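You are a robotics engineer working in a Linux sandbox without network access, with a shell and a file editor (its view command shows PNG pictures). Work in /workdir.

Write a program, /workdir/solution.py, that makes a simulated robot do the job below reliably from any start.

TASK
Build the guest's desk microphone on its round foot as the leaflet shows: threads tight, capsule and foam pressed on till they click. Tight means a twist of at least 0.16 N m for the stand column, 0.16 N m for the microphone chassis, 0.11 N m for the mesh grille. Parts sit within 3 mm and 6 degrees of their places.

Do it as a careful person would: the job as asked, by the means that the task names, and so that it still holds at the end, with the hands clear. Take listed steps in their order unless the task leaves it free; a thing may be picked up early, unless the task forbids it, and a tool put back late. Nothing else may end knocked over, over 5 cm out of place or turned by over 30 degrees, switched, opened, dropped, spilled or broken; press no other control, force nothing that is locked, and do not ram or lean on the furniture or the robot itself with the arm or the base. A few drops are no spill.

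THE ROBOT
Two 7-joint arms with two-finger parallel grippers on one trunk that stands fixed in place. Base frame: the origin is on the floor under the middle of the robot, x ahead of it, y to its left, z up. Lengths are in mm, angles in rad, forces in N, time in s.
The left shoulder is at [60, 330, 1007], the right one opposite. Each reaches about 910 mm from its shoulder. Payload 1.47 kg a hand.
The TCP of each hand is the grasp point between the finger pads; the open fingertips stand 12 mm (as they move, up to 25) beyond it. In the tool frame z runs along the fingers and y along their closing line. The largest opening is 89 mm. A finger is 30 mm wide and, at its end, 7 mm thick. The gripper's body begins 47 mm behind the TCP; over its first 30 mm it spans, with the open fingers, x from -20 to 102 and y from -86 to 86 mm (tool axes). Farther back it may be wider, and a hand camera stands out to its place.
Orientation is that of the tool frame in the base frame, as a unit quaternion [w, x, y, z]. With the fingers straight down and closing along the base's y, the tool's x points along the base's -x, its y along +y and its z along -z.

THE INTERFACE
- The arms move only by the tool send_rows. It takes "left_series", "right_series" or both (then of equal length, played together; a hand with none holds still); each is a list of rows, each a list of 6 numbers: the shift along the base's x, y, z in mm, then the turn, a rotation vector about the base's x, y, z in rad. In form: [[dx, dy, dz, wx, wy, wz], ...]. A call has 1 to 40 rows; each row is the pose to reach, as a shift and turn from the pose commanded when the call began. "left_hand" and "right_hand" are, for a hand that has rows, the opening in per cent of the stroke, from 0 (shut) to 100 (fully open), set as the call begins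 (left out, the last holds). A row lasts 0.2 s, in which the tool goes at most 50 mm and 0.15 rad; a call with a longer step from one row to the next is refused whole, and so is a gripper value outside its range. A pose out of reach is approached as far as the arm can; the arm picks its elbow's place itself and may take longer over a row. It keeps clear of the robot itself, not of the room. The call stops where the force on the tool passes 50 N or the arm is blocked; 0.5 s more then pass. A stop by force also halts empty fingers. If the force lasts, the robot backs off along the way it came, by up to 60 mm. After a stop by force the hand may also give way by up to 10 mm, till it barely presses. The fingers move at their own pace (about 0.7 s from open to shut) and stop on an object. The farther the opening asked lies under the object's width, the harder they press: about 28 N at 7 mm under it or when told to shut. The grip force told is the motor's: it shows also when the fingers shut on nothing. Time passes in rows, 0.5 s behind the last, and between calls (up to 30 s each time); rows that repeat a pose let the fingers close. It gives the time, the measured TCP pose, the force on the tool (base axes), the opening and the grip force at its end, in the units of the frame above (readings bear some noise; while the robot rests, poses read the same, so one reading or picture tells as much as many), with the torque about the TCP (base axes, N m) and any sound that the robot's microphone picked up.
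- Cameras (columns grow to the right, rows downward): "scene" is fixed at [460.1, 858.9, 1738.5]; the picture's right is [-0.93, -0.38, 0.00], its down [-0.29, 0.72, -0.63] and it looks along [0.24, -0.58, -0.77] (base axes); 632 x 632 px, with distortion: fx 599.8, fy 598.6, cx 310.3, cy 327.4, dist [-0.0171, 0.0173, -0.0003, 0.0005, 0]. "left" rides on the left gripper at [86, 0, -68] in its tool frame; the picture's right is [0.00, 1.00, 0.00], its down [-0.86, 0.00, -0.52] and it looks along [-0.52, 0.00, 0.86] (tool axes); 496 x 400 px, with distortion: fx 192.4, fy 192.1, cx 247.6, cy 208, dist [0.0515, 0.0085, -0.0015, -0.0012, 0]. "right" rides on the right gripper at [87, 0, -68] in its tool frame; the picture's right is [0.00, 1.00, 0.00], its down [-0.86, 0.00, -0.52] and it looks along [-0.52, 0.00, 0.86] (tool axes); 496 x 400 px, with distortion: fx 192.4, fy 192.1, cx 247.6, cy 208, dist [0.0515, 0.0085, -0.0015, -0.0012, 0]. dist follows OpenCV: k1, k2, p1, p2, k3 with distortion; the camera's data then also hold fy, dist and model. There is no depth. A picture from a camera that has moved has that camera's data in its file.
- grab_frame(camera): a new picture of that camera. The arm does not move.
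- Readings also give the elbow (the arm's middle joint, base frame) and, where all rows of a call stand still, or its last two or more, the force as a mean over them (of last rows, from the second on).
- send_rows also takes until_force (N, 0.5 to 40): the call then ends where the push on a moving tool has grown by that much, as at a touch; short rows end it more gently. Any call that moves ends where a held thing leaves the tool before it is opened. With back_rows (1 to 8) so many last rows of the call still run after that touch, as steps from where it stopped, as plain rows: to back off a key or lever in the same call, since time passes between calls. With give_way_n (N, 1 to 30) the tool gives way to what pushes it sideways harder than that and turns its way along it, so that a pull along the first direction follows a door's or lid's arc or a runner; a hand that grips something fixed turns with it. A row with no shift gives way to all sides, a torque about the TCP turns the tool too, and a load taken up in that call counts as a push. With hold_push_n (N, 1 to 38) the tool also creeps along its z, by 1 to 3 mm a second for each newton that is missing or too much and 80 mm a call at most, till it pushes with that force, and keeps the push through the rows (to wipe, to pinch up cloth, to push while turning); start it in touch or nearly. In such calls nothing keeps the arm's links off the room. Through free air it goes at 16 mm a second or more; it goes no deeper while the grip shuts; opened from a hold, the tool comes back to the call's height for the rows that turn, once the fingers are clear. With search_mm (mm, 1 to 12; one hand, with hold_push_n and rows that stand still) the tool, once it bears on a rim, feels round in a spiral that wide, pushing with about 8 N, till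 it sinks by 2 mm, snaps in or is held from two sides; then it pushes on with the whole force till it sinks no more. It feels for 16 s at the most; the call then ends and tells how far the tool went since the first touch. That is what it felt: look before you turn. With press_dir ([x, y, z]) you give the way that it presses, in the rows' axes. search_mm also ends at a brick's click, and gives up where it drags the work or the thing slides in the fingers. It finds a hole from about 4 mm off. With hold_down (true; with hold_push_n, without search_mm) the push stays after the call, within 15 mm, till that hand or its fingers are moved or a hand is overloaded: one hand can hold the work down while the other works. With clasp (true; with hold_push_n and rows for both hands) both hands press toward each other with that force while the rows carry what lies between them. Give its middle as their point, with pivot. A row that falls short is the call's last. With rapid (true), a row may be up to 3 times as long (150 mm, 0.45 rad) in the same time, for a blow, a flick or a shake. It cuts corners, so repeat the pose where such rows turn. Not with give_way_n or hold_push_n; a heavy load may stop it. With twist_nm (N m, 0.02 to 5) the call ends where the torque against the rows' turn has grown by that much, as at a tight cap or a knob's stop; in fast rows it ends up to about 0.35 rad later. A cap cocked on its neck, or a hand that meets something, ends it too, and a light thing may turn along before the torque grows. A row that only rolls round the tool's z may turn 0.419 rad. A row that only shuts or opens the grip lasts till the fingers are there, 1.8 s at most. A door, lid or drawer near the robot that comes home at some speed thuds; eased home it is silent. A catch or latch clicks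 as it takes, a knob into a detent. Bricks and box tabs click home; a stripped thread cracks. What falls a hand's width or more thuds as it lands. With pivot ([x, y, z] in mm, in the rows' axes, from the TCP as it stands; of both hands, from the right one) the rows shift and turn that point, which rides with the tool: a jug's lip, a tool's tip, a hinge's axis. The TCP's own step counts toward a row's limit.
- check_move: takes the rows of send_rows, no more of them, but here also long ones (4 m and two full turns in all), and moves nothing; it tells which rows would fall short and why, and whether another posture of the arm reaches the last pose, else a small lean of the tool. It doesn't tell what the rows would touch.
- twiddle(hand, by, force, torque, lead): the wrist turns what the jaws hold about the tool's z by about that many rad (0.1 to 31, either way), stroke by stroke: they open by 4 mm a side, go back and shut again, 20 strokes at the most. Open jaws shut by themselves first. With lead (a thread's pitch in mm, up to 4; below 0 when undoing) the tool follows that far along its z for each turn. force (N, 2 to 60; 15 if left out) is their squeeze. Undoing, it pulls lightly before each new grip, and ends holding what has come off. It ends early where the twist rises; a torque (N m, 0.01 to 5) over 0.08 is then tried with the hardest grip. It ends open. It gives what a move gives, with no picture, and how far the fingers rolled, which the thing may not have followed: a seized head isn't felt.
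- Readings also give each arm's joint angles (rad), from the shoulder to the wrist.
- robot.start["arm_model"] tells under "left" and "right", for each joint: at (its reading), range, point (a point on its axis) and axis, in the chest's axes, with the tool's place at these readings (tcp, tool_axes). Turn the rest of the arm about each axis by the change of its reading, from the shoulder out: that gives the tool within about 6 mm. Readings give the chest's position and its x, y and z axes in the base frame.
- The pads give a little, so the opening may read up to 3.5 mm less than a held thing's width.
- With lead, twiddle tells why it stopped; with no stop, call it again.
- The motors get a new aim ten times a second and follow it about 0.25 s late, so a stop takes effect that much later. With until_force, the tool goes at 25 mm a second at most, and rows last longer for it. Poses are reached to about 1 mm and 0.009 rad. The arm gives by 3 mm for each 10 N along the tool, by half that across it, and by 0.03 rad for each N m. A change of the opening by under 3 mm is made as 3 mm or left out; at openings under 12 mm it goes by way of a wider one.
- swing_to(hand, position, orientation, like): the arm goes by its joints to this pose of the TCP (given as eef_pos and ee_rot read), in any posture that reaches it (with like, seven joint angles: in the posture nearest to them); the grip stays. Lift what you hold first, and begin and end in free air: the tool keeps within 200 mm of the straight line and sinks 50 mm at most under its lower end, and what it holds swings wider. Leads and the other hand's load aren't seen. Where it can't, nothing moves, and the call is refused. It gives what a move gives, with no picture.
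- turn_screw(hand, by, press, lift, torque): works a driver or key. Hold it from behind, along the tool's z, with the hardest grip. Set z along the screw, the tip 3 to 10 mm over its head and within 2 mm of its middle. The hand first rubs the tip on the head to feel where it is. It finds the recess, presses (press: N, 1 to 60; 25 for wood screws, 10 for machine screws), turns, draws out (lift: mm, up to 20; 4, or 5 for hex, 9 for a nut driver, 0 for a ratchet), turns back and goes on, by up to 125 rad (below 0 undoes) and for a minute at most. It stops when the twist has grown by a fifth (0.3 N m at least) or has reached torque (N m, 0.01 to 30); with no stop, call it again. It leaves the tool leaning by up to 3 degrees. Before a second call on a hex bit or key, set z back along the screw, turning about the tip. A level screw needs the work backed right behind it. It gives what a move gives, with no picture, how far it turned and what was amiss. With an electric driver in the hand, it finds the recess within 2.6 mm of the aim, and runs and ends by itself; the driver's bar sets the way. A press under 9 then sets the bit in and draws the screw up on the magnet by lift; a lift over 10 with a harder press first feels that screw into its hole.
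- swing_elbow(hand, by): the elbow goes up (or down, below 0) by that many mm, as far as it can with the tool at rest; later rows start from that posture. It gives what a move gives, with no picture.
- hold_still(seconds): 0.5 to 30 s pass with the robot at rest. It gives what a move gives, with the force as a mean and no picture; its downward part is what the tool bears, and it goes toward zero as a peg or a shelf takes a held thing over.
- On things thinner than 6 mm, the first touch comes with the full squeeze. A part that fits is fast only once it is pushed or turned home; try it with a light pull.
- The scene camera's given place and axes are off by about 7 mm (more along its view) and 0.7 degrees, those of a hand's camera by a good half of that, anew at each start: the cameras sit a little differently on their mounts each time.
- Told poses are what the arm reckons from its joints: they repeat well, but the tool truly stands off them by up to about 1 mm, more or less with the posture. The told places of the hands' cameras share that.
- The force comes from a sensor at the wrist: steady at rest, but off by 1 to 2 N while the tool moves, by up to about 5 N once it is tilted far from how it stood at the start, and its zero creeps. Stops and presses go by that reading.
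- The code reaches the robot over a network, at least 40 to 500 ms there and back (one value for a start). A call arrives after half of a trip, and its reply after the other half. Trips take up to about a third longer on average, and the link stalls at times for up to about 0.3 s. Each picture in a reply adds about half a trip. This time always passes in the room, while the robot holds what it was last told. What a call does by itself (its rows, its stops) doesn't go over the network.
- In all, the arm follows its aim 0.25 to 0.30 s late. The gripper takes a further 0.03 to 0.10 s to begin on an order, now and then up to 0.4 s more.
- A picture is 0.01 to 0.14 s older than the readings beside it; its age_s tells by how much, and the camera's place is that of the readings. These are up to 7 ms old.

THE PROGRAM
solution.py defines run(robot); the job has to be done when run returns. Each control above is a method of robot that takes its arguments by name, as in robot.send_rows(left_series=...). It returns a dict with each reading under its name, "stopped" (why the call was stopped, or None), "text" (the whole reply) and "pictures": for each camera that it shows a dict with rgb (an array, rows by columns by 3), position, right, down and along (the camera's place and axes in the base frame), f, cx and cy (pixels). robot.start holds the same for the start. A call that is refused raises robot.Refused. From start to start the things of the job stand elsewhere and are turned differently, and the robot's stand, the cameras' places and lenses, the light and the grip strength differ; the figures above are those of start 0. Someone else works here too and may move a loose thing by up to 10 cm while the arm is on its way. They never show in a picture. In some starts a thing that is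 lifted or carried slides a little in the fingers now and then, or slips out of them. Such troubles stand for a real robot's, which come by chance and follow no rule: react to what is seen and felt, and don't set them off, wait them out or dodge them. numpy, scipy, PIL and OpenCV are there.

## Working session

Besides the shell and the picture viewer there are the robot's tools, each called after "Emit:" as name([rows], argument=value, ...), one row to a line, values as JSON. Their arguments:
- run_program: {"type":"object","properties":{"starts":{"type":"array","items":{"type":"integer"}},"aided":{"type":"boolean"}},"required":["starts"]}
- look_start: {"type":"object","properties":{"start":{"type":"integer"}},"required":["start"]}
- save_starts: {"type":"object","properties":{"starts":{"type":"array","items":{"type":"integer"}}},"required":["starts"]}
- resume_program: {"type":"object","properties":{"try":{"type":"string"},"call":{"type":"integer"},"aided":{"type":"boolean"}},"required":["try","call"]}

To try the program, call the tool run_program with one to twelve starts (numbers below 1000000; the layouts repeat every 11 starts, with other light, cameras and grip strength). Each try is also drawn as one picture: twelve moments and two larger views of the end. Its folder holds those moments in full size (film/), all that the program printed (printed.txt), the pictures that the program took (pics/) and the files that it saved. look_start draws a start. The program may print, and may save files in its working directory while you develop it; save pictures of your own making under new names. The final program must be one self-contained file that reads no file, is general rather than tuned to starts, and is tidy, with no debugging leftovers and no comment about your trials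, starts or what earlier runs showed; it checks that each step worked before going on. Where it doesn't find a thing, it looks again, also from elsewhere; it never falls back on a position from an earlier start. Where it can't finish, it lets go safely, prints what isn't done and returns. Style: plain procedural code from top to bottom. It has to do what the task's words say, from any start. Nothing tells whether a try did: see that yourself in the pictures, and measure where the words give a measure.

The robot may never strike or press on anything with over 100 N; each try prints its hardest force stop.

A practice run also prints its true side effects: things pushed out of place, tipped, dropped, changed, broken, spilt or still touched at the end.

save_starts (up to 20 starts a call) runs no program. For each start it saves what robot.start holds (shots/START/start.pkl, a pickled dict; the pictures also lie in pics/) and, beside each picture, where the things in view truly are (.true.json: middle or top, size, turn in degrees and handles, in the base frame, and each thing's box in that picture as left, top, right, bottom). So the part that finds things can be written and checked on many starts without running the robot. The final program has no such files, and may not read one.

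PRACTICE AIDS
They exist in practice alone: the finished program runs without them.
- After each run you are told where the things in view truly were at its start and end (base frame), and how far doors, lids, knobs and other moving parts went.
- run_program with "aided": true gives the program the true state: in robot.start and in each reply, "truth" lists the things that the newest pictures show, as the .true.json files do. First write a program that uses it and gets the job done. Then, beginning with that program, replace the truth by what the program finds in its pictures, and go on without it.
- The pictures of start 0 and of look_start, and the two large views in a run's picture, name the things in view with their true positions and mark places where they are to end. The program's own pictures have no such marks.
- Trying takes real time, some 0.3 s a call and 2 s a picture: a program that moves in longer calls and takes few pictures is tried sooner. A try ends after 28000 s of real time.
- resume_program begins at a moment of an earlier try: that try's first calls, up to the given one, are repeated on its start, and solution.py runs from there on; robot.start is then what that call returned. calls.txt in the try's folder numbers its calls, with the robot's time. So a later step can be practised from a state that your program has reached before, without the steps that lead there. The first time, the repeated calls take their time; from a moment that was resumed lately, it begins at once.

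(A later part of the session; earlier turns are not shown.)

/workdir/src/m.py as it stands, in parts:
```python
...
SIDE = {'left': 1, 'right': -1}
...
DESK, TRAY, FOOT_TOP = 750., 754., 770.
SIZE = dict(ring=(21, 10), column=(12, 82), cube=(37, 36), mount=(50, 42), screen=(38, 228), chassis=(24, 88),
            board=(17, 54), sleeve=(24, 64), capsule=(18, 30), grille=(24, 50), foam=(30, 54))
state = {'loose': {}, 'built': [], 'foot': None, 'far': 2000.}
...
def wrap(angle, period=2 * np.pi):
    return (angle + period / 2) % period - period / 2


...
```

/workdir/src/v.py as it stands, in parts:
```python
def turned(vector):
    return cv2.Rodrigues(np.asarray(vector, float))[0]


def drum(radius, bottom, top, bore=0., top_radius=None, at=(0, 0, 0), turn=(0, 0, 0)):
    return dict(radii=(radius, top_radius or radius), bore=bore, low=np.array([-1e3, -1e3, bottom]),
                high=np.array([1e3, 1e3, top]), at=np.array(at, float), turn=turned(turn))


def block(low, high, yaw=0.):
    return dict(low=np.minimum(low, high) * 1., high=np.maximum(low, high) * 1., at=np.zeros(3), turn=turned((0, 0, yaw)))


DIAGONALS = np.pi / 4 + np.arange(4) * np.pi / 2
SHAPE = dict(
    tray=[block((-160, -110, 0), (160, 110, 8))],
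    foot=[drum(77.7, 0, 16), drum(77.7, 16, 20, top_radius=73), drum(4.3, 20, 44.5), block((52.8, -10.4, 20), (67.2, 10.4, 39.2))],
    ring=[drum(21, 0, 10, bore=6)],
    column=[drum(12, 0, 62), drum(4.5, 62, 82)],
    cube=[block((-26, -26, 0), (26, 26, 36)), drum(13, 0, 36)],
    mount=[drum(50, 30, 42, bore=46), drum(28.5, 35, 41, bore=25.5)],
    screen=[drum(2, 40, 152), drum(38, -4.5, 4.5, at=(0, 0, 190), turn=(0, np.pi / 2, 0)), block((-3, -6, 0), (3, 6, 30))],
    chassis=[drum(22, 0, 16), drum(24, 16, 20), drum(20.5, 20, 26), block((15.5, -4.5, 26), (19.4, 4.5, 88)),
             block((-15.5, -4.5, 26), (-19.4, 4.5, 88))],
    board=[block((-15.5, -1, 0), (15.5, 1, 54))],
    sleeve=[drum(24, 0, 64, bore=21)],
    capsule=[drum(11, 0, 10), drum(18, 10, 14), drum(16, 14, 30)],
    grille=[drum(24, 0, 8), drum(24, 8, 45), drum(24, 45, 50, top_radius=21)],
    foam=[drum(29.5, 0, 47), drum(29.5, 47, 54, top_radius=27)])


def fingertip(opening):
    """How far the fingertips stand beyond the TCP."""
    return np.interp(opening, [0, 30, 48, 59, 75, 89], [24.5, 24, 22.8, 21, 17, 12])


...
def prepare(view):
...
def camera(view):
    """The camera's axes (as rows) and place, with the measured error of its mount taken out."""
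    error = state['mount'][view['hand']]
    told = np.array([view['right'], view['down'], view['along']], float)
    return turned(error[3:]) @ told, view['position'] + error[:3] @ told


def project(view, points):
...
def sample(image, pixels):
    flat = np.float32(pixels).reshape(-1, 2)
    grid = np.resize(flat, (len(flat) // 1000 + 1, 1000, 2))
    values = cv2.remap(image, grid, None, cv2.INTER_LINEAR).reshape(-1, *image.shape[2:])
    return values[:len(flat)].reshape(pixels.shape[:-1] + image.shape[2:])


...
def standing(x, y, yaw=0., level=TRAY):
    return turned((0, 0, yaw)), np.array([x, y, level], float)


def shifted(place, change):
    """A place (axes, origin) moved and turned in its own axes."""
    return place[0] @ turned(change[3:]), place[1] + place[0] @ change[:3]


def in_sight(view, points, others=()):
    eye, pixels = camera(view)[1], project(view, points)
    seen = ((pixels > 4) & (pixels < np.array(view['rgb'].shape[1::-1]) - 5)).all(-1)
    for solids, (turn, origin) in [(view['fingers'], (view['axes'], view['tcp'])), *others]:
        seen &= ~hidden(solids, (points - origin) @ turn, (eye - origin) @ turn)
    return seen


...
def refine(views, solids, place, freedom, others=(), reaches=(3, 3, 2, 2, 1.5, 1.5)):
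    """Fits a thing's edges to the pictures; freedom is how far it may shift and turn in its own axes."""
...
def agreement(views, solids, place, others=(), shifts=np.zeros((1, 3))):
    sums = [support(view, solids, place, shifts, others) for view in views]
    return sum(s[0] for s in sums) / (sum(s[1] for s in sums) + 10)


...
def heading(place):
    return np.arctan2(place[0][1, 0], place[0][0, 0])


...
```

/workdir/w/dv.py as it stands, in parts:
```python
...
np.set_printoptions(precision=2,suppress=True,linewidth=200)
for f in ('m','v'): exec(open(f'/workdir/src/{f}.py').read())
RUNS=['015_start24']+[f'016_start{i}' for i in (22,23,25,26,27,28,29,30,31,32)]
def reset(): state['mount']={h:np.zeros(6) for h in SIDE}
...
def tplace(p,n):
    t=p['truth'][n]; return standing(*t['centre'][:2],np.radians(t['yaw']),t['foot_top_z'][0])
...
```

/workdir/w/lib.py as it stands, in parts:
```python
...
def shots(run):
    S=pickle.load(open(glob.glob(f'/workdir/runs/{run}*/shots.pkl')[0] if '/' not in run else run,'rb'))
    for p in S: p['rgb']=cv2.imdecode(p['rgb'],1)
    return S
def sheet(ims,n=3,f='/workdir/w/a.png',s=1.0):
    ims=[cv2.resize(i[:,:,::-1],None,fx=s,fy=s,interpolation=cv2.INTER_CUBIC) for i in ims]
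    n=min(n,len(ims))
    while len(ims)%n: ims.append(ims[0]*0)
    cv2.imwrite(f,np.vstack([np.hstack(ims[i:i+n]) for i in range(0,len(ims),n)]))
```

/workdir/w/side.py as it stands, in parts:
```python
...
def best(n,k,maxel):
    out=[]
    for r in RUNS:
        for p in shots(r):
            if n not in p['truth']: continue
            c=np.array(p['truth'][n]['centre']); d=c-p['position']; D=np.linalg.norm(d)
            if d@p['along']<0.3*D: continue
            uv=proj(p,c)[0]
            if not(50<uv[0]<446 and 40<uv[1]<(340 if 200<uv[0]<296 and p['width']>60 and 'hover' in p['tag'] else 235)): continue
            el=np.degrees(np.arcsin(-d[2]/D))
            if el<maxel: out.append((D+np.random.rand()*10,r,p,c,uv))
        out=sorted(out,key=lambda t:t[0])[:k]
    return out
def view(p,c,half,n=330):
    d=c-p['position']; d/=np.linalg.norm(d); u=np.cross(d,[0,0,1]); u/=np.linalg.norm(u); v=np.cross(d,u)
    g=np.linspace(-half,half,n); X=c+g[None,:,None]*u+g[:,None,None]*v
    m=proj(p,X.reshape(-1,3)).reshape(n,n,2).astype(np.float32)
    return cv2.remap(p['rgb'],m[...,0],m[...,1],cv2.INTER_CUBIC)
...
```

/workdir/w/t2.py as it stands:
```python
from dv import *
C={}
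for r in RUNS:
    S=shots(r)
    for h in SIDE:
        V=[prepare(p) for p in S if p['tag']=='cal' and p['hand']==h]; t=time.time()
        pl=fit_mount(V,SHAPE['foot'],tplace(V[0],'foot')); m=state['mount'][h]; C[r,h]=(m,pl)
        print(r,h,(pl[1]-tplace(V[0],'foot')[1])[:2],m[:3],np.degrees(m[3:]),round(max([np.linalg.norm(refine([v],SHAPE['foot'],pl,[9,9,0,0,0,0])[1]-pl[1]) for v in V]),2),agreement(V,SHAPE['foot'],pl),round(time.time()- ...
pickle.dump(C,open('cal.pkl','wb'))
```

View /workdir/w/a.png

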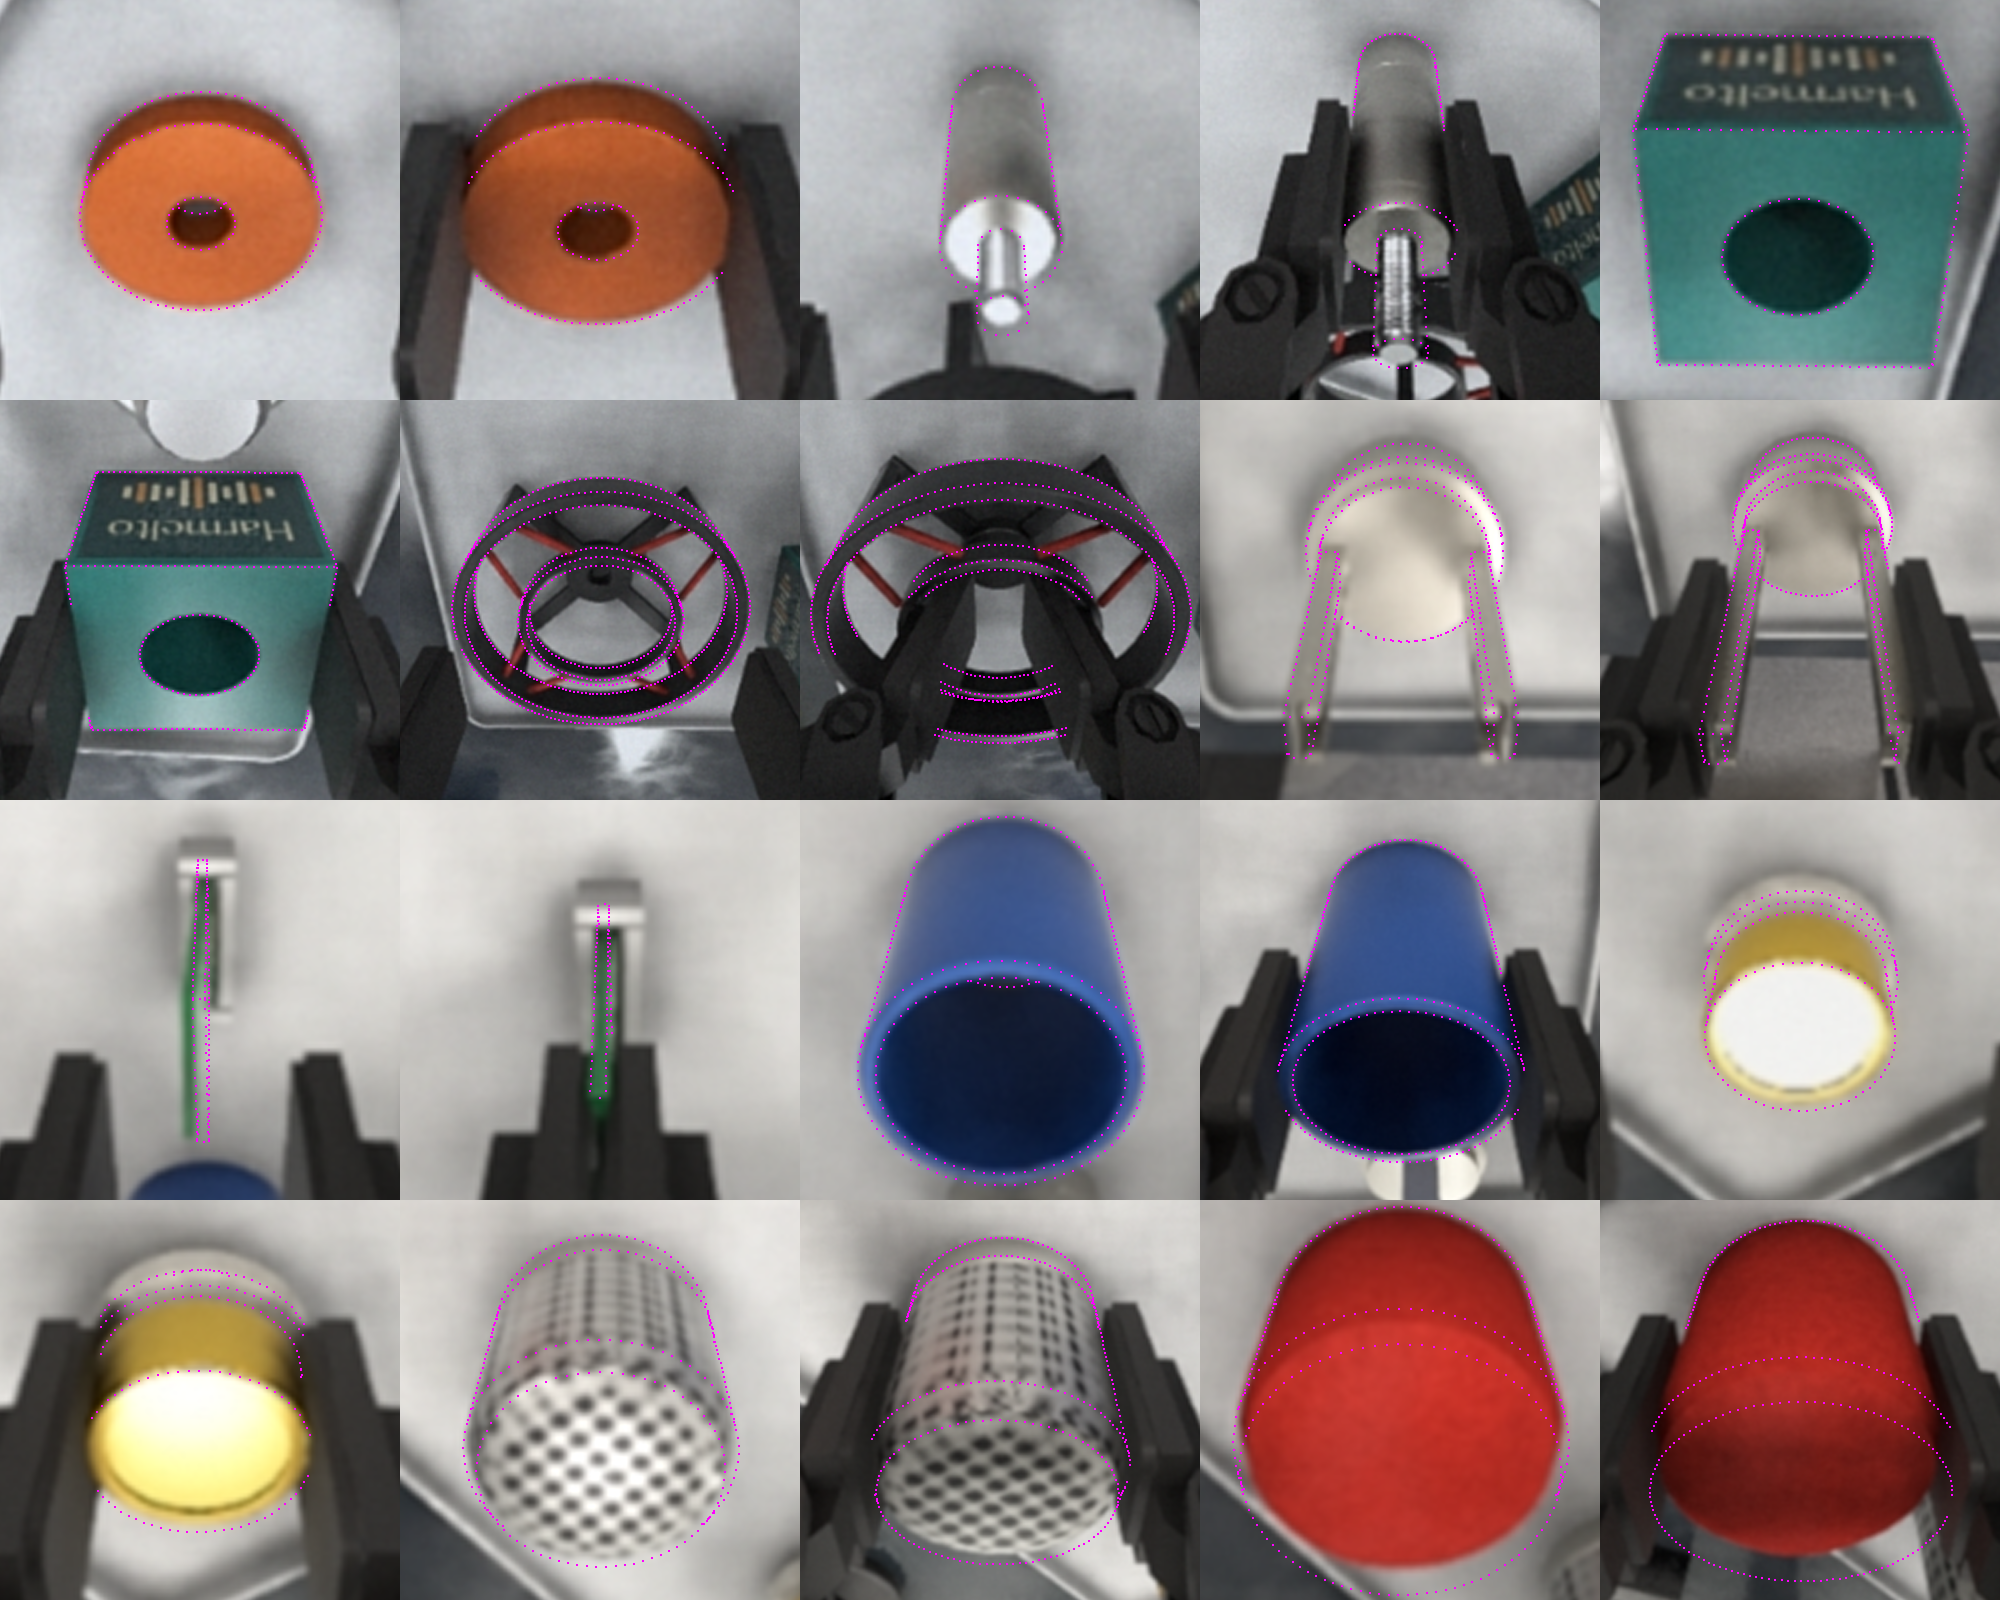

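```bash
cd /workdir/w; cat > t3.py <<'E'
from dv import *
C=pickle.load(open('cal.pkl','rb'))
MK=dict(
 ring=(lambda q:[drum(q[0],0,q[1],bore=q[2])],[20.7,10,5.7]),
 column=(lambda q:[drum(q[0],0,q[1]),drum(q[2],q[1],q[3])],[11.3,62,4,81]),
 cube=(lambda q:[block((-q[0],-q[0],0),(q[0],q[0],q[1])),drum(q[2],0,q[1])],[26,36,12.7]),
 mount=(lambda q:[drum(q[0],q[1],42,bore=q[2]),drum(q[3],q[4],q[5],bore=q[6]),drum(q[7],0,q[8])]+[block((q[7],-q[9],0),(q[10],q[9],q[11]),a) for a in DIAGONALS]+[block((q[12],-q[9],0),(q[10],q[9],q[1]),a) for a in DIAGONALS],[50,30,46,28.5,35,41,25.5,13,8,4,50,5,46]),
 chassis=(lambda q:[drum(q[0],0,q[1]),drum(q[2],q[1],q[3]),drum(q[4],q[3],q[5])]+[block((s*q[6],-q[8],q[5]),(s*q[7],q[8],q[9])) for s in (1,-1)],[22,16,24,20,20.5,26,14,18.5,4.5,88]),
 sleeve=(lambda q:[drum(q[0],0,q[1],bore=q[2])],[24,64,21]),
 capsule=(lambda q:[drum(q[0],q[1],q[2]),drum(q[3],q[2],q[4]),drum(q[3],q[4],q[5])],[18,5,9,15.7,14,30]),
 grille=(lambda q:[drum(q[0],0,q[1]),drum(q[2],q[1],q[3]),drum(q[2],q[3],q[4],top_radius=q[5])],[24,7,23.3,45,50,21]),
 foam=(lambda q:[drum(q[0],q[3],q[1],top_radius=q[2])],[29.3,48,29,0]),
)
for n in sys.argv[1:]:
    mk,q=MK[n]; q=np.array(q,float); G=[]
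    for r in RUNS:
        S=shots(r); i=max(k for k,p in enumerate(S) if p['tag']==n+'_hover'); h=S[i]['hand']; state['mount'][h]=C[r,h][0]
        c=np.array(S[i]['truth'][n]['centre'])
        cand=[p for p in S[:i] if p['hand']==h and 'over'!=p['tag'][-4:].replace('xx','') or (p['hand']==h and 'hover' in p['tag'])]
        cand=[p for p in cand if 'grip' not in p['tag'] and n in p['truth'] and np.abs(np.array(p['truth'][n]['centre'])-c).max()<.5 and 40<project(p,c)[0]<456 and 30<project(p,c)[1]<225]
        cand=sorted(cand,key=lambda p:np.linalg.norm(p['position']-c))[:2]
        for V in ([S[i]]+cand,[S[i+1]]):
            G.append(dict(h=h,m=C[r,h][0],V=[prepare(p) for p in V],pl=tplace(V[0],n)))
    def score(q):
        s=0
        for g in G:
            state['mount'][g['h']]=g['m']; s+=agreement(g['V'],mk(q),g['pl'])[0]*len(g['V'])**.5
        return s/sum(len(g['V'])**.5 for g in G)
    for st in (1,.5,.3,.2):
        for g in G:
            state['mount'][g['h']]=g['m']; g['pl']=refine(g['V'],mk(q),tplace(g['V'][0],n),[1,1,.2,0,0,.02])
        s0=score(q)
        for k in range(len(q)):
            for sg in (1,-1):
                ok=False
                for _ in range(3):
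                    q2=q.copy(); q2[k]+=sg*st; s=score(q2)
                    if s>s0: q,s0,ok=q2,s,True
                    else: break
                if ok: break
    E=np.array([(g['pl'][1]-tplace(g['V'][0],n)[1])@g['V'][0]['axes'] for g in G])
    print(n,q,round(s0,2),'hover',E[::2].mean(0),E[::2].std(0),'grip',E[1::2].mean(0),E[1::2].std(0),'diff x',(E[1::2]-E[::2])[:,0].std().round(2),flush=True)
E
(OMP_NUM_THREADS=1 python3 t3.py ring column cube mount 2>&1 &  OMP_NUM_THREADS=1 python3 t3.py chassis sleeve capsule grille foam 2>&1; wait)
python3 -c "
from lib import *
S=pickle.load(open('../runs/014_start7/shots.pkl','rb'))
from side import view
ims=[]
for k,z,hf in (('p1',790,45),('p0',790,45),('p0',940,55)):
    p=S[k]; t=[t for t in p['truth'] if 'pop' in t['name']][0]; print(t,p['position']); ims.append(view(p,np.r_[t['centre'][:2],z],hf,450))
for r in ('016_start22','016_start30'):
  for p in shots(r):
    if p['tag'] in('screen_c',): ims+=[view(p,np.r_[p['truth']['screen']['centre'][:2],z],50,450) for z in (785,940)]
    if p['tag'] in('screen_b',) and r[-1]=='2': ims+=[view(p,np.r_[p['truth']['screen']['centre'][:2],z],50,450) for z in (940,)]
sheet(ims,4)
"
```

```text
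ring [20.7  9.5  5.2] 0.75 hover [ 0.09 -0.15 -0.02] [0.41 0.53 0.09] grip [-0.26 -0.29  0.1 ] [0.5  0.49 0.07] diff x 0.5
column [11.3 62.8  4.  81.5] 0.44 hover [ 0.6  -0.38  0.01] [0.41 0.46 0.03] grip [ 0.56 -0.19 -0.08] [0.42 0.26 0.06] diff x 0.27
chassis [23.9 18.5 24.  20.  20.7 25.9 13.6 19.3  5.5 84.4] 0.46 hover [ 0.21  0.24 -0.08] [0.57 0.72 0.07] grip [-0.23  0.17  0.02] [0.46 0.52 0.05] diff x 0.36
cube [26.  35.5 12.8] 0.72 hover [-0.22 -0.12  0.04] [0.47 0.49 0.13] grip [-0.23 -0.08 -0.05] [0.44 0.47 0.17] diff x 0.28
sleeve [24. 63. 21.] 0.72 hover [-0.35  0.2  -0.11] [0.66 0.54 0.28] grip [-0.48  0.17 -0.03] [0.62 0.5  0.16] diff x 0.32
capsule [18.2  5.4 14.1 15.7 14.1 28.7] 0.59 hover [-0.21  0.26 -0.32] [0.67 0.57 0.17] grip [-0.63  0.16 -0.1 ] [0.56 0.37 0.07] diff x 0.38
grille [23.7  6.4 23.3 44.9 49.  21. ] 0.41 hover [0.24 0.04 0.09] [0.44 0.34 0.2 ] grip [ 0.1  -0.01  0.19] [0.44 0.42 0.13] diff x 0.27
foam [29.3 45.7 29.   0. ] 0.61 hover [-0.36 -0.28 -0.17] [0.64 0.51 0.17] grip [-1.46  0.08  0.06] [0.59 0.44 0.04] diff x 0.79
mount [50.  29.3 46.3 28.5 33.  40.5 26.  13.4  8.5  3.8 50.   2.  47. ] 0.57 hover [0.11 0.19 0.71] [0.46 0.45 0.18] grip [ 0.08 -0.13 -0.04] [0.63 0.35 0.29] diff x 0.54
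{'name': 'pop screen', 'centre': [621.0, 197.0, 868.0], 'size': [14.0, 76.0, 228.0], 'yaw': -91.0, 'tilt': 2, 'foot_top_z': [754.0, 982.0]} [600.1 296.4 908.7]
{'name': 'pop screen', 'centre': [621.0, 197.0, 868.0], 'size': [14.0, 76.0, 228.0], 'yaw': -91.0, 'tilt': 2, 'foot_top_z': [754.0, 982.0]} [ 600.3  337.8 1008.9]
{'name': 'pop screen', 'centre': [621.0, 197.0, 868.0], 'size': [14.0, 76.0, 228.0], 'yaw': -91.0, 'tilt': 2, 'foot_top_z': [754.0, 982.0]} [ 600.3  337.8 1008.9]
```

View /workdir/w/a.png

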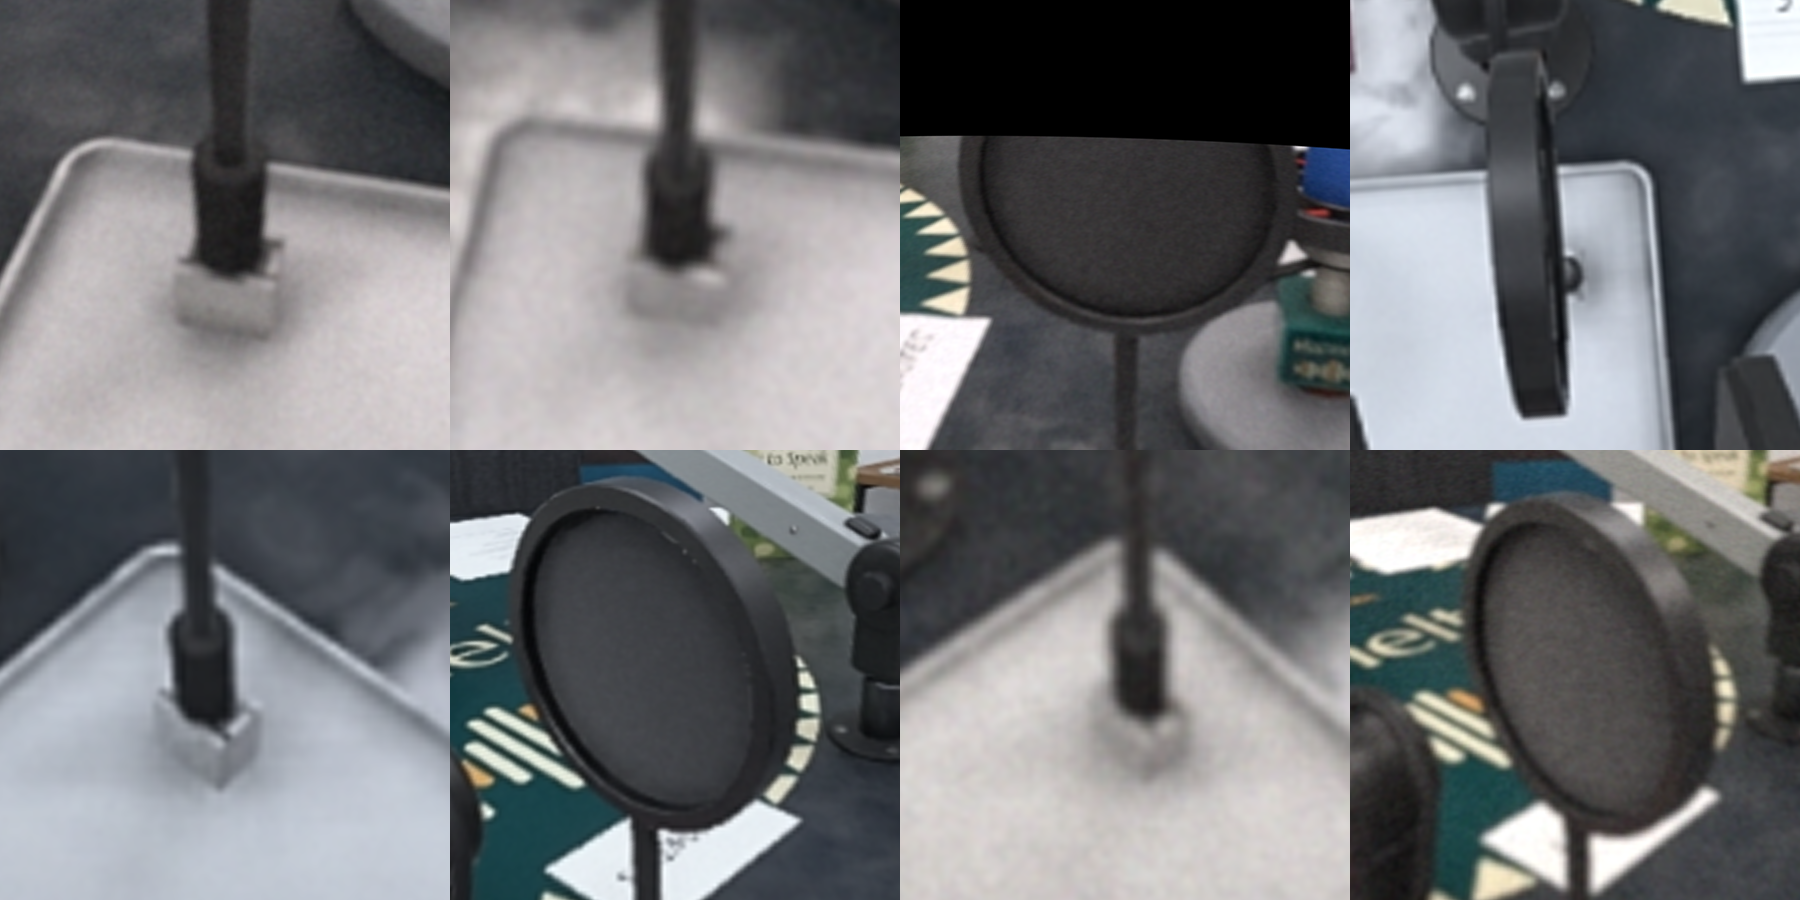

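```bash
cd /workdir/w; python3 - <<'E'
s=open('../src/v.py').read()
i=s.index('SHAPE = dict('); j=s.index('\n\n\ndef fingertip')
s=s[:i]+'''SHAPE = dict(
    tray=[block((-160, -110, 0), (160, 110, 8))],
    foot=[drum(78, 0, 16), drum(78, 16, 20, top_radius=73.2), drum(4.3, 20, 44.5), block((53, -10.4, 20), (67.2, 10.4, 39.5))],
    ring=[drum(20.8, 0, 10, bore=5.3)],
    column=[drum(11.4, 0, 62.7), drum(4, 62.7, 81.7)],
    cube=[block((-26, -26, 0), (26, 26, 36)), drum(12.8, 0, 36)],
    mount=[drum(50, 30, 42, bore=46.3), drum(28.5, 33.5, 41, bore=26), drum(13.4, 0, 9),
           *[block((13.4, -3.8, 0), (50, 3.8, 3), a) for a in DIAGONALS], *[block((47, -3.8, 3), (50, 3.8, 30), a) for a in DIAGONALS]],
    screen=[block((-3, -6, 0), (3, 6, 22)), drum(7, 22, 46), drum(3, 46, 152), drum(38, -4.5, 4.5, at=(0, 0, 190), turn=(0, np.pi / 2, 0))],
    chassis=[drum(24, 0, 20), drum(20.7, 20, 26), *[block((13.6, -5.5, 26), (19.3, 5.5, 85), a) for a in (0, np.pi)]],
    board=[block((-15.5, -1, 0), (15.5, 1, 54))],
    sleeve=[drum(24, 0, 63.5, bore=21)],
    capsule=[drum(18.2, 6, 14.3), drum(15.8, 14.3, 29)],
    grille=[drum(23.7, 0, 7), drum(23.3, 7, 45.3), drum(23.3, 45.3, 49.5, top_radius=21)],
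    foam=[drum(29.2, 0, 46), drum(20, 46, 50.5, top_radius=19)])'''+s[j:]
open('../src/v.py','w').write(s)
E
python3 t2.py > /dev/null; cat > t4.py <<'E'
from dv import *
C=pickle.load(open('cal.pkl','rb'))
N=['ring','column','cube','mount','chassis','board','sleeve','capsule','grille','foam']
R={n:[] for n in N}
for r in RUNS:
    D={p['tag']:p for p in shots(r)}
    for h in SIDE: state['mount'][h]=C[r,h][0]
    for n in N:
        a,b,c=[prepare(D[n+'_'+k]) for k in('hover','grip','over')]
        if c['width']<1 or abs(c['width']-b['width'])>3: continue
        pa=refine([a],SHAPE[n],tplace(a,n),[2,2,.1,.05*(n=='board'),0,.02]); pb=refine([b],SHAPE[n],tplace(b,n),[2,2,.1,0,0,.02])
        rel=(b['axes'].T@pb[0],(pb[1]-b['tcp'])@b['axes'])
        p0=(c['axes']@rel[0],c['tcp']+c['axes']@rel[1])
        sh=np.array([(0,0,z) for z in np.arange(-12,12.1,.5)]); k=agreement([c],SHAPE[n],p0,(),sh).argmax()
        pc=refine([c],SHAPE[n],(p0[0],p0[1]+sh[k]),[.3,.3,5,0,0,.0])
        ta,tb,tc=(pa[1]-b['tcp'])@b['axes'],rel[1],(pc[1]-c['tcp'])@c['axes']
        tz=(np.array(c['truth'][n]['centre'])-c['tcp'])@c['axes']-(np.array(b['truth'][n]['centre'])-b['tcp'])@b['axes']
        dy=np.degrees(wrap(np.radians(c['truth'][n]['yaw']-b['truth'][n]['yaw'])-heading((c['axes'],))+heading((b['axes'],))))
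        R[n].append([tb[0]-ta[0],tb[1],tc[0]-tb[0],tc[1],tc[2]-tb[2]-tz[2],((pb[1]-tplace(b,n)[1])@b['axes'])[0]])
        if abs(tc[0]-tb[0])>.6 or abs(dy)>2 or abs(tz[2])>2: print(r,n,tc-tb,tz,round(dy))
print('grip-hover x, grip y, over-grip x, over y, z err, grip-truth x')
for n in N: print(n,np.mean(R[n],0),np.std(R[n],0))
E
python3 t4.py
```

```text
016_start22 mount [0.91 0.27 0.79] [1.67 0.15 0.8 ] -1
016_start23 capsule [-0.07  0.44 -0.52] [0.69 0.18 0.1 ] -5
016_start23 grille [-1.33 -0.11 -3.96] [-0.63 -0.15 -4.  ] -1
016_start25 cube [-0.22 -0.11  4.31] [ 0.1  -0.38  4.2 ] 0
016_start25 grille [-1.09  0.22 -3.55] [-1.38  0.42 -4.  ] 3
016_start25 foam [ 0.   -0.4   3.72] [0.02 0.66 5.5 ] -2
016_start26 cube [-0.62  0.11  5.43] [-0.29 -0.62  5.  ] 0
016_start26 board [ 0.03 -0.23  0.5 ] [-0.26 -0.42  2.5 ] 0
016_start27 sleeve [-0.22 -0.   -2.67] [-3.    1.18  0.09] -5
016_start27 capsule [0.06 0.45 0.69] [-0.13 -0.3   1.23] -3
016_start27 foam [0.39 0.87 3.9 ] [-0.5   1.32  4.4 ] 1
016_start30 sleeve [ 1.03 -0.63  0.  ] [ 0.8  -1.18  0.4 ] 1
016_start30 grille [-0.6  -0.22  0.67] [-0.48 -0.08  0.9 ] 0
016_start30 foam [-0.09 -0.36 -3.08] [-2.02 -1.36  2.21] -1
016_start31 grille [-0.91  0.32  0.53] [-0.56  1.07 -0.2 ] 3
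016_start31 foam [ 0.35 -0.37  4.4 ] [-0.72 -0.31  6.49] 1
016_start32 sleeve [ 0.64 -0.87  0.15] [ 0.06 -0.73  0.4 ] 0
grip-hover x, grip y, over-grip x, over y, z err, grip-truth x
ring [-0.13 -0.19 -0.19 -0.25  0.22 -0.15] [0.36 0.38 0.15 0.42 0.47 0.52]
column [-0.58 -0.18  0.13 -0.11 -0.6   0.38] [0.52 0.29 0.12 0.33 0.81 0.32]
cube [-0.07  0.01 -0.2  -0.11  0.11 -0.04] [0.27 0.31 0.3  0.37 0.36 0.45]
mount [-0.43  0.06  0.17  0.04 -0.59  0.25] [0.45 0.38 0.33 0.41 0.68 0.58]
chassis [-0.38  0.1  -0.01  0.01  0.01 -0.06] [0.2  0.51 0.22 0.61 0.36 0.5 ]
board [ 0.24 -0.31  0.02 -0.32 -4.12  0.03] [1.46 0.91 0.03 0.93 5.35 1.  ]
sleeve [-0.13  0.18  0.29 -0.05 -0.45 -0.51] [0.24 0.43 0.33 0.58 0.79 0.63]
capsule [ 0.06  0.03  0.11  0.18  0.04 -0.51] [0.25 0.41 0.1  0.47 0.85 0.58]
grille [-0.4   0.07 -0.49  0.09  0.55  0.26] [0.18 0.35 0.49 0.3  0.44 0.52]
foam [-0.96 -0.01  0.01  0.03 -1.46 -1.4 ] [0.63 0.47 0.19 0.61 1.38 0.59]
```

```bash
cd /workdir
cd w; cat > t1.py <<'E'
from dv import *
ims=[]
for r in RUNS[:8]:
    S=shots(r)
    for p,n in ((S[2],'column'),(S[4],'chassis')):
        v=prepare(p); c=project(v,np.array(v['truth'][n]['centre'])).astype(int)
        im=cv2.GaussianBlur(v['smooth'],(0,0),1.2); g=im.min(-1); w=np.median(im[(g>np.percentile(g,85))&(im.max(-1)<250)],0); q=im/w
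        t=(q[...,0]+q[...,1]-2*q[...,2])/(q.sum(-1)+.3)*1.5
        m=np.repeat(np.uint8((128+t*1500).clip(0,255))[...,None],3,-1)
        x=np.clip(c[0]-60,0,376); y=np.clip(c[1]-70,0,280)
        ims+=[v['rgb'][y:y+120,x:x+120],m[y:y+120,x:x+120]]
sheet(ims,8,s=1.8)
E
python3 t1.py
```

```text
(no output)
```

View /workdir/w/a.png

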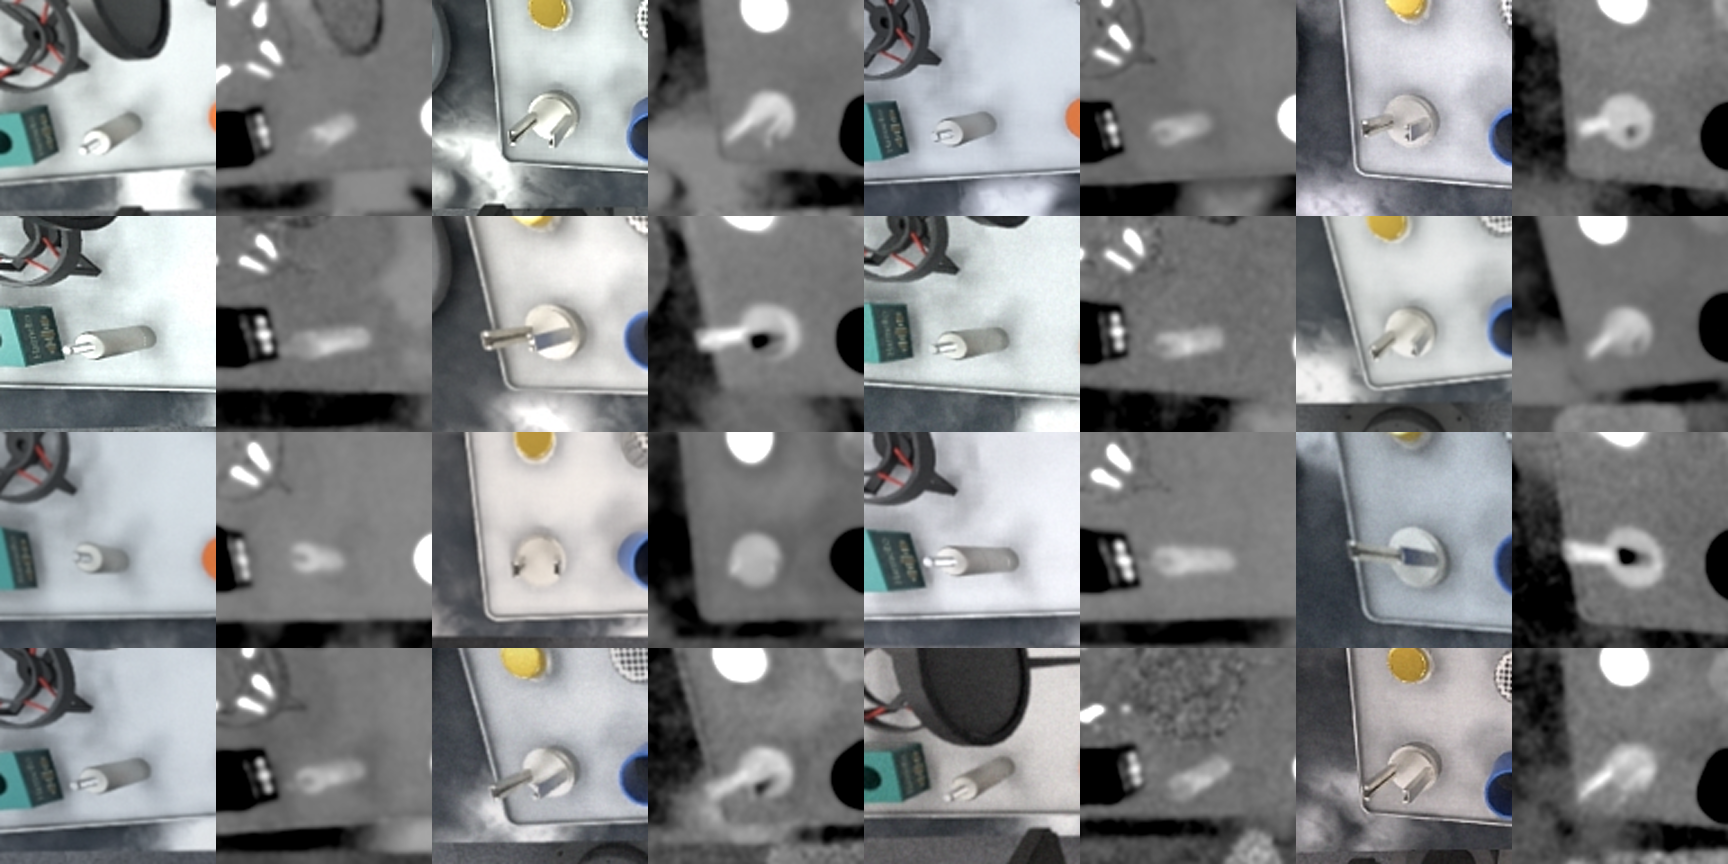

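```bash
cd /workdir/src; cat > f.py <<'E'


def filling(solids, count=70):
    """Points spread evenly through the solids."""
    points = []
    for solid in solids:
        reach = max(solid.get('radii', [1e3]))
        low, high = np.maximum(solid['low'], [-reach, -reach, -1e3]), np.minimum(solid['high'], [reach, reach, 1e3])
        inner = np.random.default_rng(0).uniform(low, high, (int(np.prod(high - low) ** .67) + 5, 3))
        if 'radii' in solid:
            radius = np.hypot(inner[:, 0], inner[:, 1])
            inner = inner[(radius < reach) & (radius >= solid['bore'])]
        points.append(inner @ solid['turn'].T + solid['at'])
    points = np.vstack(points)
    return points[np.linspace(0, len(points) - 1, count).astype(int)]


FILLING = {name: filling(solids) for name, solids in SHAPE.items()}
HUE = dict(ring=(20, 11, .5), cube=(172, 18, .25), board=(135, 28, .25), sleeve=(221, 14, .45), capsule=(48, 13, .3), foam=(0, 10, .55))
YAWS = dict(cube=np.radians(np.arange(0, 90, 7.5)), mount=np.radians(np.arange(0, 90, 6)), screen=np.radians(np.arange(0, 180, 15)),
            chassis=np.radians(np.arange(0, 180, 10)), board=np.radians(np.arange(0, 180, 10)))


def likeness(view, name):
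    """For each pixel, from 0 to 1, whether it has the look of that thing."""
    if name not in view:
        rgb = view['smooth'] / state['white'][view['hand']]
        grey = rgb.mean(-1) / np.percentile(rgb.mean(-1), 90)
        hue, saturation, _ = cv2.split(cv2.cvtColor(np.float32(rgb), cv2.COLOR_RGB2HSV))
        if name in HUE:
            middle, spread, least = HUE[name]
            like = (np.abs(wrap(hue - middle, 360)) < spread) & (saturation > least)
        elif name == 'tray':
            like = (grey > .7) & (saturation < .2)
        elif name == 'foot':
            like = (grey > .45) & (saturation < .25)
        elif name in ('mount', 'screen'):
            like = ((.55 - grey) * 5) * (saturation < .35)
        elif name == 'grille':
            pits = cv2.morphologyEx(grey, cv2.MORPH_BLACKHAT, np.ones((7, 7)))
            like = cv2.blur(np.float32((pits > .05) & (saturation < .2)), (7, 7)) * 3
        else:
            soft = cv2.GaussianBlur(rgb, (0, 0), 1.2)
            warmth = 1.5 * (soft @ [1, 1, -2]) / (soft.sum(-1) + 50)
            like = ((warmth - .008) * 50) * (saturation < .22) * (grey > .3)
        view[name] = np.float32(like).clip(0, 1)
    return view[name]


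def coverage(views, name, place, others=(), shifts=np.zeros((1, 3))):
    """For each shift of the thing, how much of it lies on pixels that have its look."""
    points, total, count = FILLING[name] @ place[0].T + place[1], np.zeros(len(shifts)), 3
    for view in views:
        seen = points[in_sight(view, points, others)]
        total, count = total + sample(likeness(view, name), project(view, seen + shifts[:, None])).sum(-1), count + len(seen)
    return total / count


def level_grid(span_x, span_y, step):
    x, y = np.mgrid[-(span_x // step):span_x // step + 1, -(span_y // step):span_y // step + 1] * step
    return np.c_[x.ravel(), y.ravel(), np.zeros(x.size)]


def best_place(views, name, places, shifts, others=()):
    scores = np.array([agreement(views, SHAPE[name], place, others, shifts) + .6 * coverage(views, name, place, others, shifts)
                       for place in places])
    which, where = np.unravel_index(scores.argmax(), scores.shape)
    return places[which][0], places[which][1] + shifts[where]


def peaks(spots, heat, count):
    found, heat = [], heat.copy()
    least = max(.5 * heat.max(), .05)
    while len(found) < count and heat.max() > least:
        found.append(spots[heat.argmax()])
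        heat[np.linalg.norm(spots - found[-1], axis=1) < 25] = -1
    return found


def find_tray(views, hand):
    """A tray is a light oblong with a darker desk all round it."""
    spots = level_grid(160, 200, 8) + [620, 300 * SIDE[hand], DESK + 4]
    border = np.array([(x, y, 0) for x in np.linspace(-1, 1, 9) for y in np.linspace(-1, 1, 7) if max(abs(x), abs(y)) == 1])
    best = (-np.inf, None)
    for yaw in np.radians(np.arange(-114, -65, 4)):
        inner, outer = ([sample(likeness(view, 'tray'), project(view, spots[:, None] + (border * size) @ turned((0, 0, yaw)).T))
                         for view in views] for size in ((150, 100, 0), (170, 120, 0)))
        heat = np.mean(inner, (0, 2)) - np.mean(outer, (0, 2))
        if heat.max() > best[0]:
            best = (heat.max(), standing(*spots[heat.argmax(), :2], yaw, DESK))
    places = [shifted(best[1], np.array([0, 0, z, 0, 0, a])) for z in (-8, -4, 0, 4, 8) for a in (-.04, -.02, 0, .02, .04)]
    place = refine(views, SHAPE['tray'], best_place(views, 'tray', places, level_grid(10, 10, 2.5)), [5, 5, 5, 0, 0, .05])
    return place if best[0] > .25 else None


def floor_at(x, y):
    for turn, origin in state['trays'].values():
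        if (np.abs((np.array([x, y, DESK]) - origin) @ turn)[:2] < (160, 110)).all():
            return TRAY
    on_foot = state['foot'] is not None and np.hypot(*(state['foot'][1][:2] - (x, y))) < 75
    return FOOT_TOP if on_foot else DESK


def find_foot(views, spots):
    disc = SHAPE['foot'][:2]
    middle = standing(*spots.mean(0)[:2], 0, DESK)
    shifts = spots - spots.mean(0)
    spot = middle[1] + shifts[agreement(views, disc, middle, (), shifts).argmax()]
    place = refine(views, disc, (middle[0], spot), [3, 3, 2, 0, 0, 0])
    places = [shifted(place, np.array([0, 0, 0, 0, 0, a])) for a in np.radians(np.arange(0, 360, 2))]
    place = max(places, key=lambda p: agreement(views, SHAPE['foot'][3:], p)[0]
                + np.mean([sample(likeness(view, 'mount'), project(view, p[1] + p[0] @ [60, 0, 32])) for view in views]))
    place = refine(views, SHAPE['foot'], place, [3, 3, 2, 0, 0, .1])
    return (place[0], np.r_[place[1][:2], DESK]) if agreement(views, SHAPE['foot'], place)[0] > .35 else None


def find_upright(views, name, spots, others=()):
    """The best place of a standing part near these spots, and how well it fits."""
    spots = np.c_[spots[:, :2], np.full(len(spots), TRAY)]
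    weights = [in_sight(view, spots + [0, 0, min(SIZE[name][1] / 2, 30)], others) for view in views]
    heat = sum(weight * sample(likeness(view, name), project(view, spots[:, None] + FILLING[name][::2])).mean(-1)
               for view, weight in zip(views, weights)) / (np.sum(weights, 0) + .2)
    lean = .03 if name in ('board', 'screen') else 0
    best = (0., None)
    for x, y, _ in peaks(spots, heat, 3):
        places = [standing(x, y, yaw, floor_at(x, y)) for yaw in YAWS.get(name, [0])]
        place = best_place(views, name, places, level_grid(12, 12, 2), others)
        place = refine(views, SHAPE[name], place, [2, 2, .3, lean, lean, .1 * (name in YAWS)], others)
        score = agreement(views, SHAPE[name], place, others)[0] * coverage(views, name, place, others)[0]
        if score > best[0]:
            best = (score, place)
    return best
E
cd ../w; sed -i "s/for f in ('m','v')/for f in ('m','v','f')/; s/^def reset(): .*/def reset(): state.update(mount={h:np.zeros(6) for h in SIDE},white={h:np.ones(3) for h in SIDE},trays={},foot=None)/" dv.py; cat > t5.py <<'E'
from dv import *
C=pickle.load(open('cal.pkl','rb'))
K=dict(left=['ring','cube','mount','screen','column'],right=['foam','sleeve','capsule','board','grille','chassis'])
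PER=dict(cube=90,mount=90,screen=180,chassis=180,board=180,foot=360)
RES={}
def rep(key,n,sc,pl,v,r):
    if pl is None: print(r,key,'NONE'); return
    t=v['truth'][n]; c=pl[1]+pl[0]@[0,0,SIZE[n][1]/2 if n in SIZE else 0]; e=np.linalg.norm(c[:2]-t['centre'][:2]); a=abs(wrap(np.degrees(heading(pl))-t['yaw'],PER[n])) if n in PER else 0
    RES.setdefault(key,[]).append((sc,e,a))
    if e>(12 if key[0]=='ov' else 2) or a>5: print(r,key,round(sc,2),round(e,1),round(a,1))
for r in RUNS[int(sys.argv[1])::2]:
    S=shots(r); reset(); t0=time.time()
    for h in SIDE:
        V=[prepare(p) for p in S if p['tag'][:2]=='ov' and p['hand']==h]
        tr=find_tray(V,h); pts=FILLING['tray']@tr[0].T+tr[1]
        w=np.median(np.vstack([sample(v['smooth'],project(v,pts[in_sight(v,pts)])) for v in V[:2]]),0); state['white'][h]=w/w.mean()
        RES.setdefault(('ov','tray'),[]).append((agreement(V,SHAPE['tray'],tr)[0],tr[1][2]-DESK+(C[r,h][0][:3]@camera(V[0])[0])[2],0))
        state['mount'][h]=np.r_[camera(V[0])[0]@[0,0,DESK-tr[1][2]],0,0,0]; tr[1][2]=DESK; state['trays'][h]=tr
        f=find_foot(V[1:],level_grid(180,180,4)+[660,0,0]); rep(('ov','foot'),'foot',1,f,V[-1],r)
        oth=[]
        for n in K[h]:
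            sc,pl=find_upright(V,n,level_grid(150,100,4)@tr[0].T+tr[1],oth); rep(('ov',n),n,sc,pl,V[-1],r); oth.append((SHAPE[n],pl))
    t1=time.time()
    for h in SIDE: state['mount'][h]=C[r,h][0]
    for p in S:
        n=p['tag'].split('_')[0]
        if p['tag'].endswith('hover') and n!='foot':
            sc,pl=find_upright([prepare(p)],n,level_grid(70,70,3)+p['tcp']); rep(('hv',n),n,sc,pl,p,r)
print(t1-t0,time.time()-t1)
pickle.dump(RES,open(f'res{sys.argv[1]}.pkl','wb'))
E
cat > res.py <<'E'
from dv import *
a,b=[pickle.load(open(f'res{i}.pkl','rb')) for i in (0,1)]
for k in a: x=np.array(a[k]+b.get(k,[])); print(k,'score',x[:,0].min().round(2),np.median(x[:,0]).round(2),'err',np.median(x[:,1]).round(1),x[:,1].max().round(1),'yaw',x[:,2].max().round(1))
E
export OMP_NUM_THREADS=1 OPENBLAS_NUM_THREADS=1; (python3 t5.py 0 & python3 t5.py 1; wait); python3 res.py
```

```text
016_start22 ('ov', 'screen') 0.06 182.1 70.7
016_start22 ('hv', 'cube') 0.21 22.1 0.4
016_start22 ('hv', 'board') 0.45 8.0 1.5
016_start25 ('ov', 'board') NONE
015_start24 ('ov', 'screen') 0.05 138.4 81.0
015_start24 ('ov', 'board') 0.05 3.7 10.4
015_start24 ('hv', 'board') 0.42 5.0 1.4
016_start23 ('ov', 'board') 0.02 5.2 6.0
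016_start23 ('hv', 'cube') 0.19 14.1 0.4
016_start23 ('hv', 'board') 0.44 4.1 0.3
016_start23 ('hv', 'grille') 0.34 3.9 0
016_start26 ('ov', 'screen') 0.08 184.3 60.1
016_start26 ('ov', 'board') NONETraceback (most recent call last):
  File "/workdir/w/t5.py", line 22, in <module>
    sc,pl=find_upright(V,n,level_grid(150,100,4)@tr[0].T+tr[1],oth); rep(('ov',n),n,sc,pl,V[-1],r); oth.append((SHAPE[n],pl))
          ~~~~~~~~~~~~^^^^^^^^^^^^^^^^^^^^^^^^^^^^^^^^^^^^^^^^^^^^^
  File "<string>", line 120, in find_upright
  File "<string>", line 146, in in_sight
TypeError: cannot unpack non-iterable NoneType object
Traceback (most recent call last):
  File "/workdir/w/t5.py", line 22, in <module>
    sc,pl=find_upright(V,n,level_grid(150,100,4)@tr[0].T+tr[1],oth); rep(('ov',n),n,sc,pl,V[-1],r); oth.append((SHAPE[n],pl))
          ~~~~~~~~~~~~^^^^^^^^^^^^^^^^^^^^^^^^^^^^^^^^^^^^^^^^^^^^^
  File "<string>", line 120, in find_upright
  File "<string>", line 146, in in_sight
TypeError: cannot unpack non-iterable NoneType object
Traceback (most recent call last):
  File "/workdir/w/res.py", line 2, in <module>
    a,b=[pickle.load(open(f'res{i}.pkl','rb')) for i in (0,1)]
                     ~~~~^^^^^^^^^^^^^^^^^^^^
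FileNotFoundError: [Errno 2] No such file or directory: 'res0.pkl'
```

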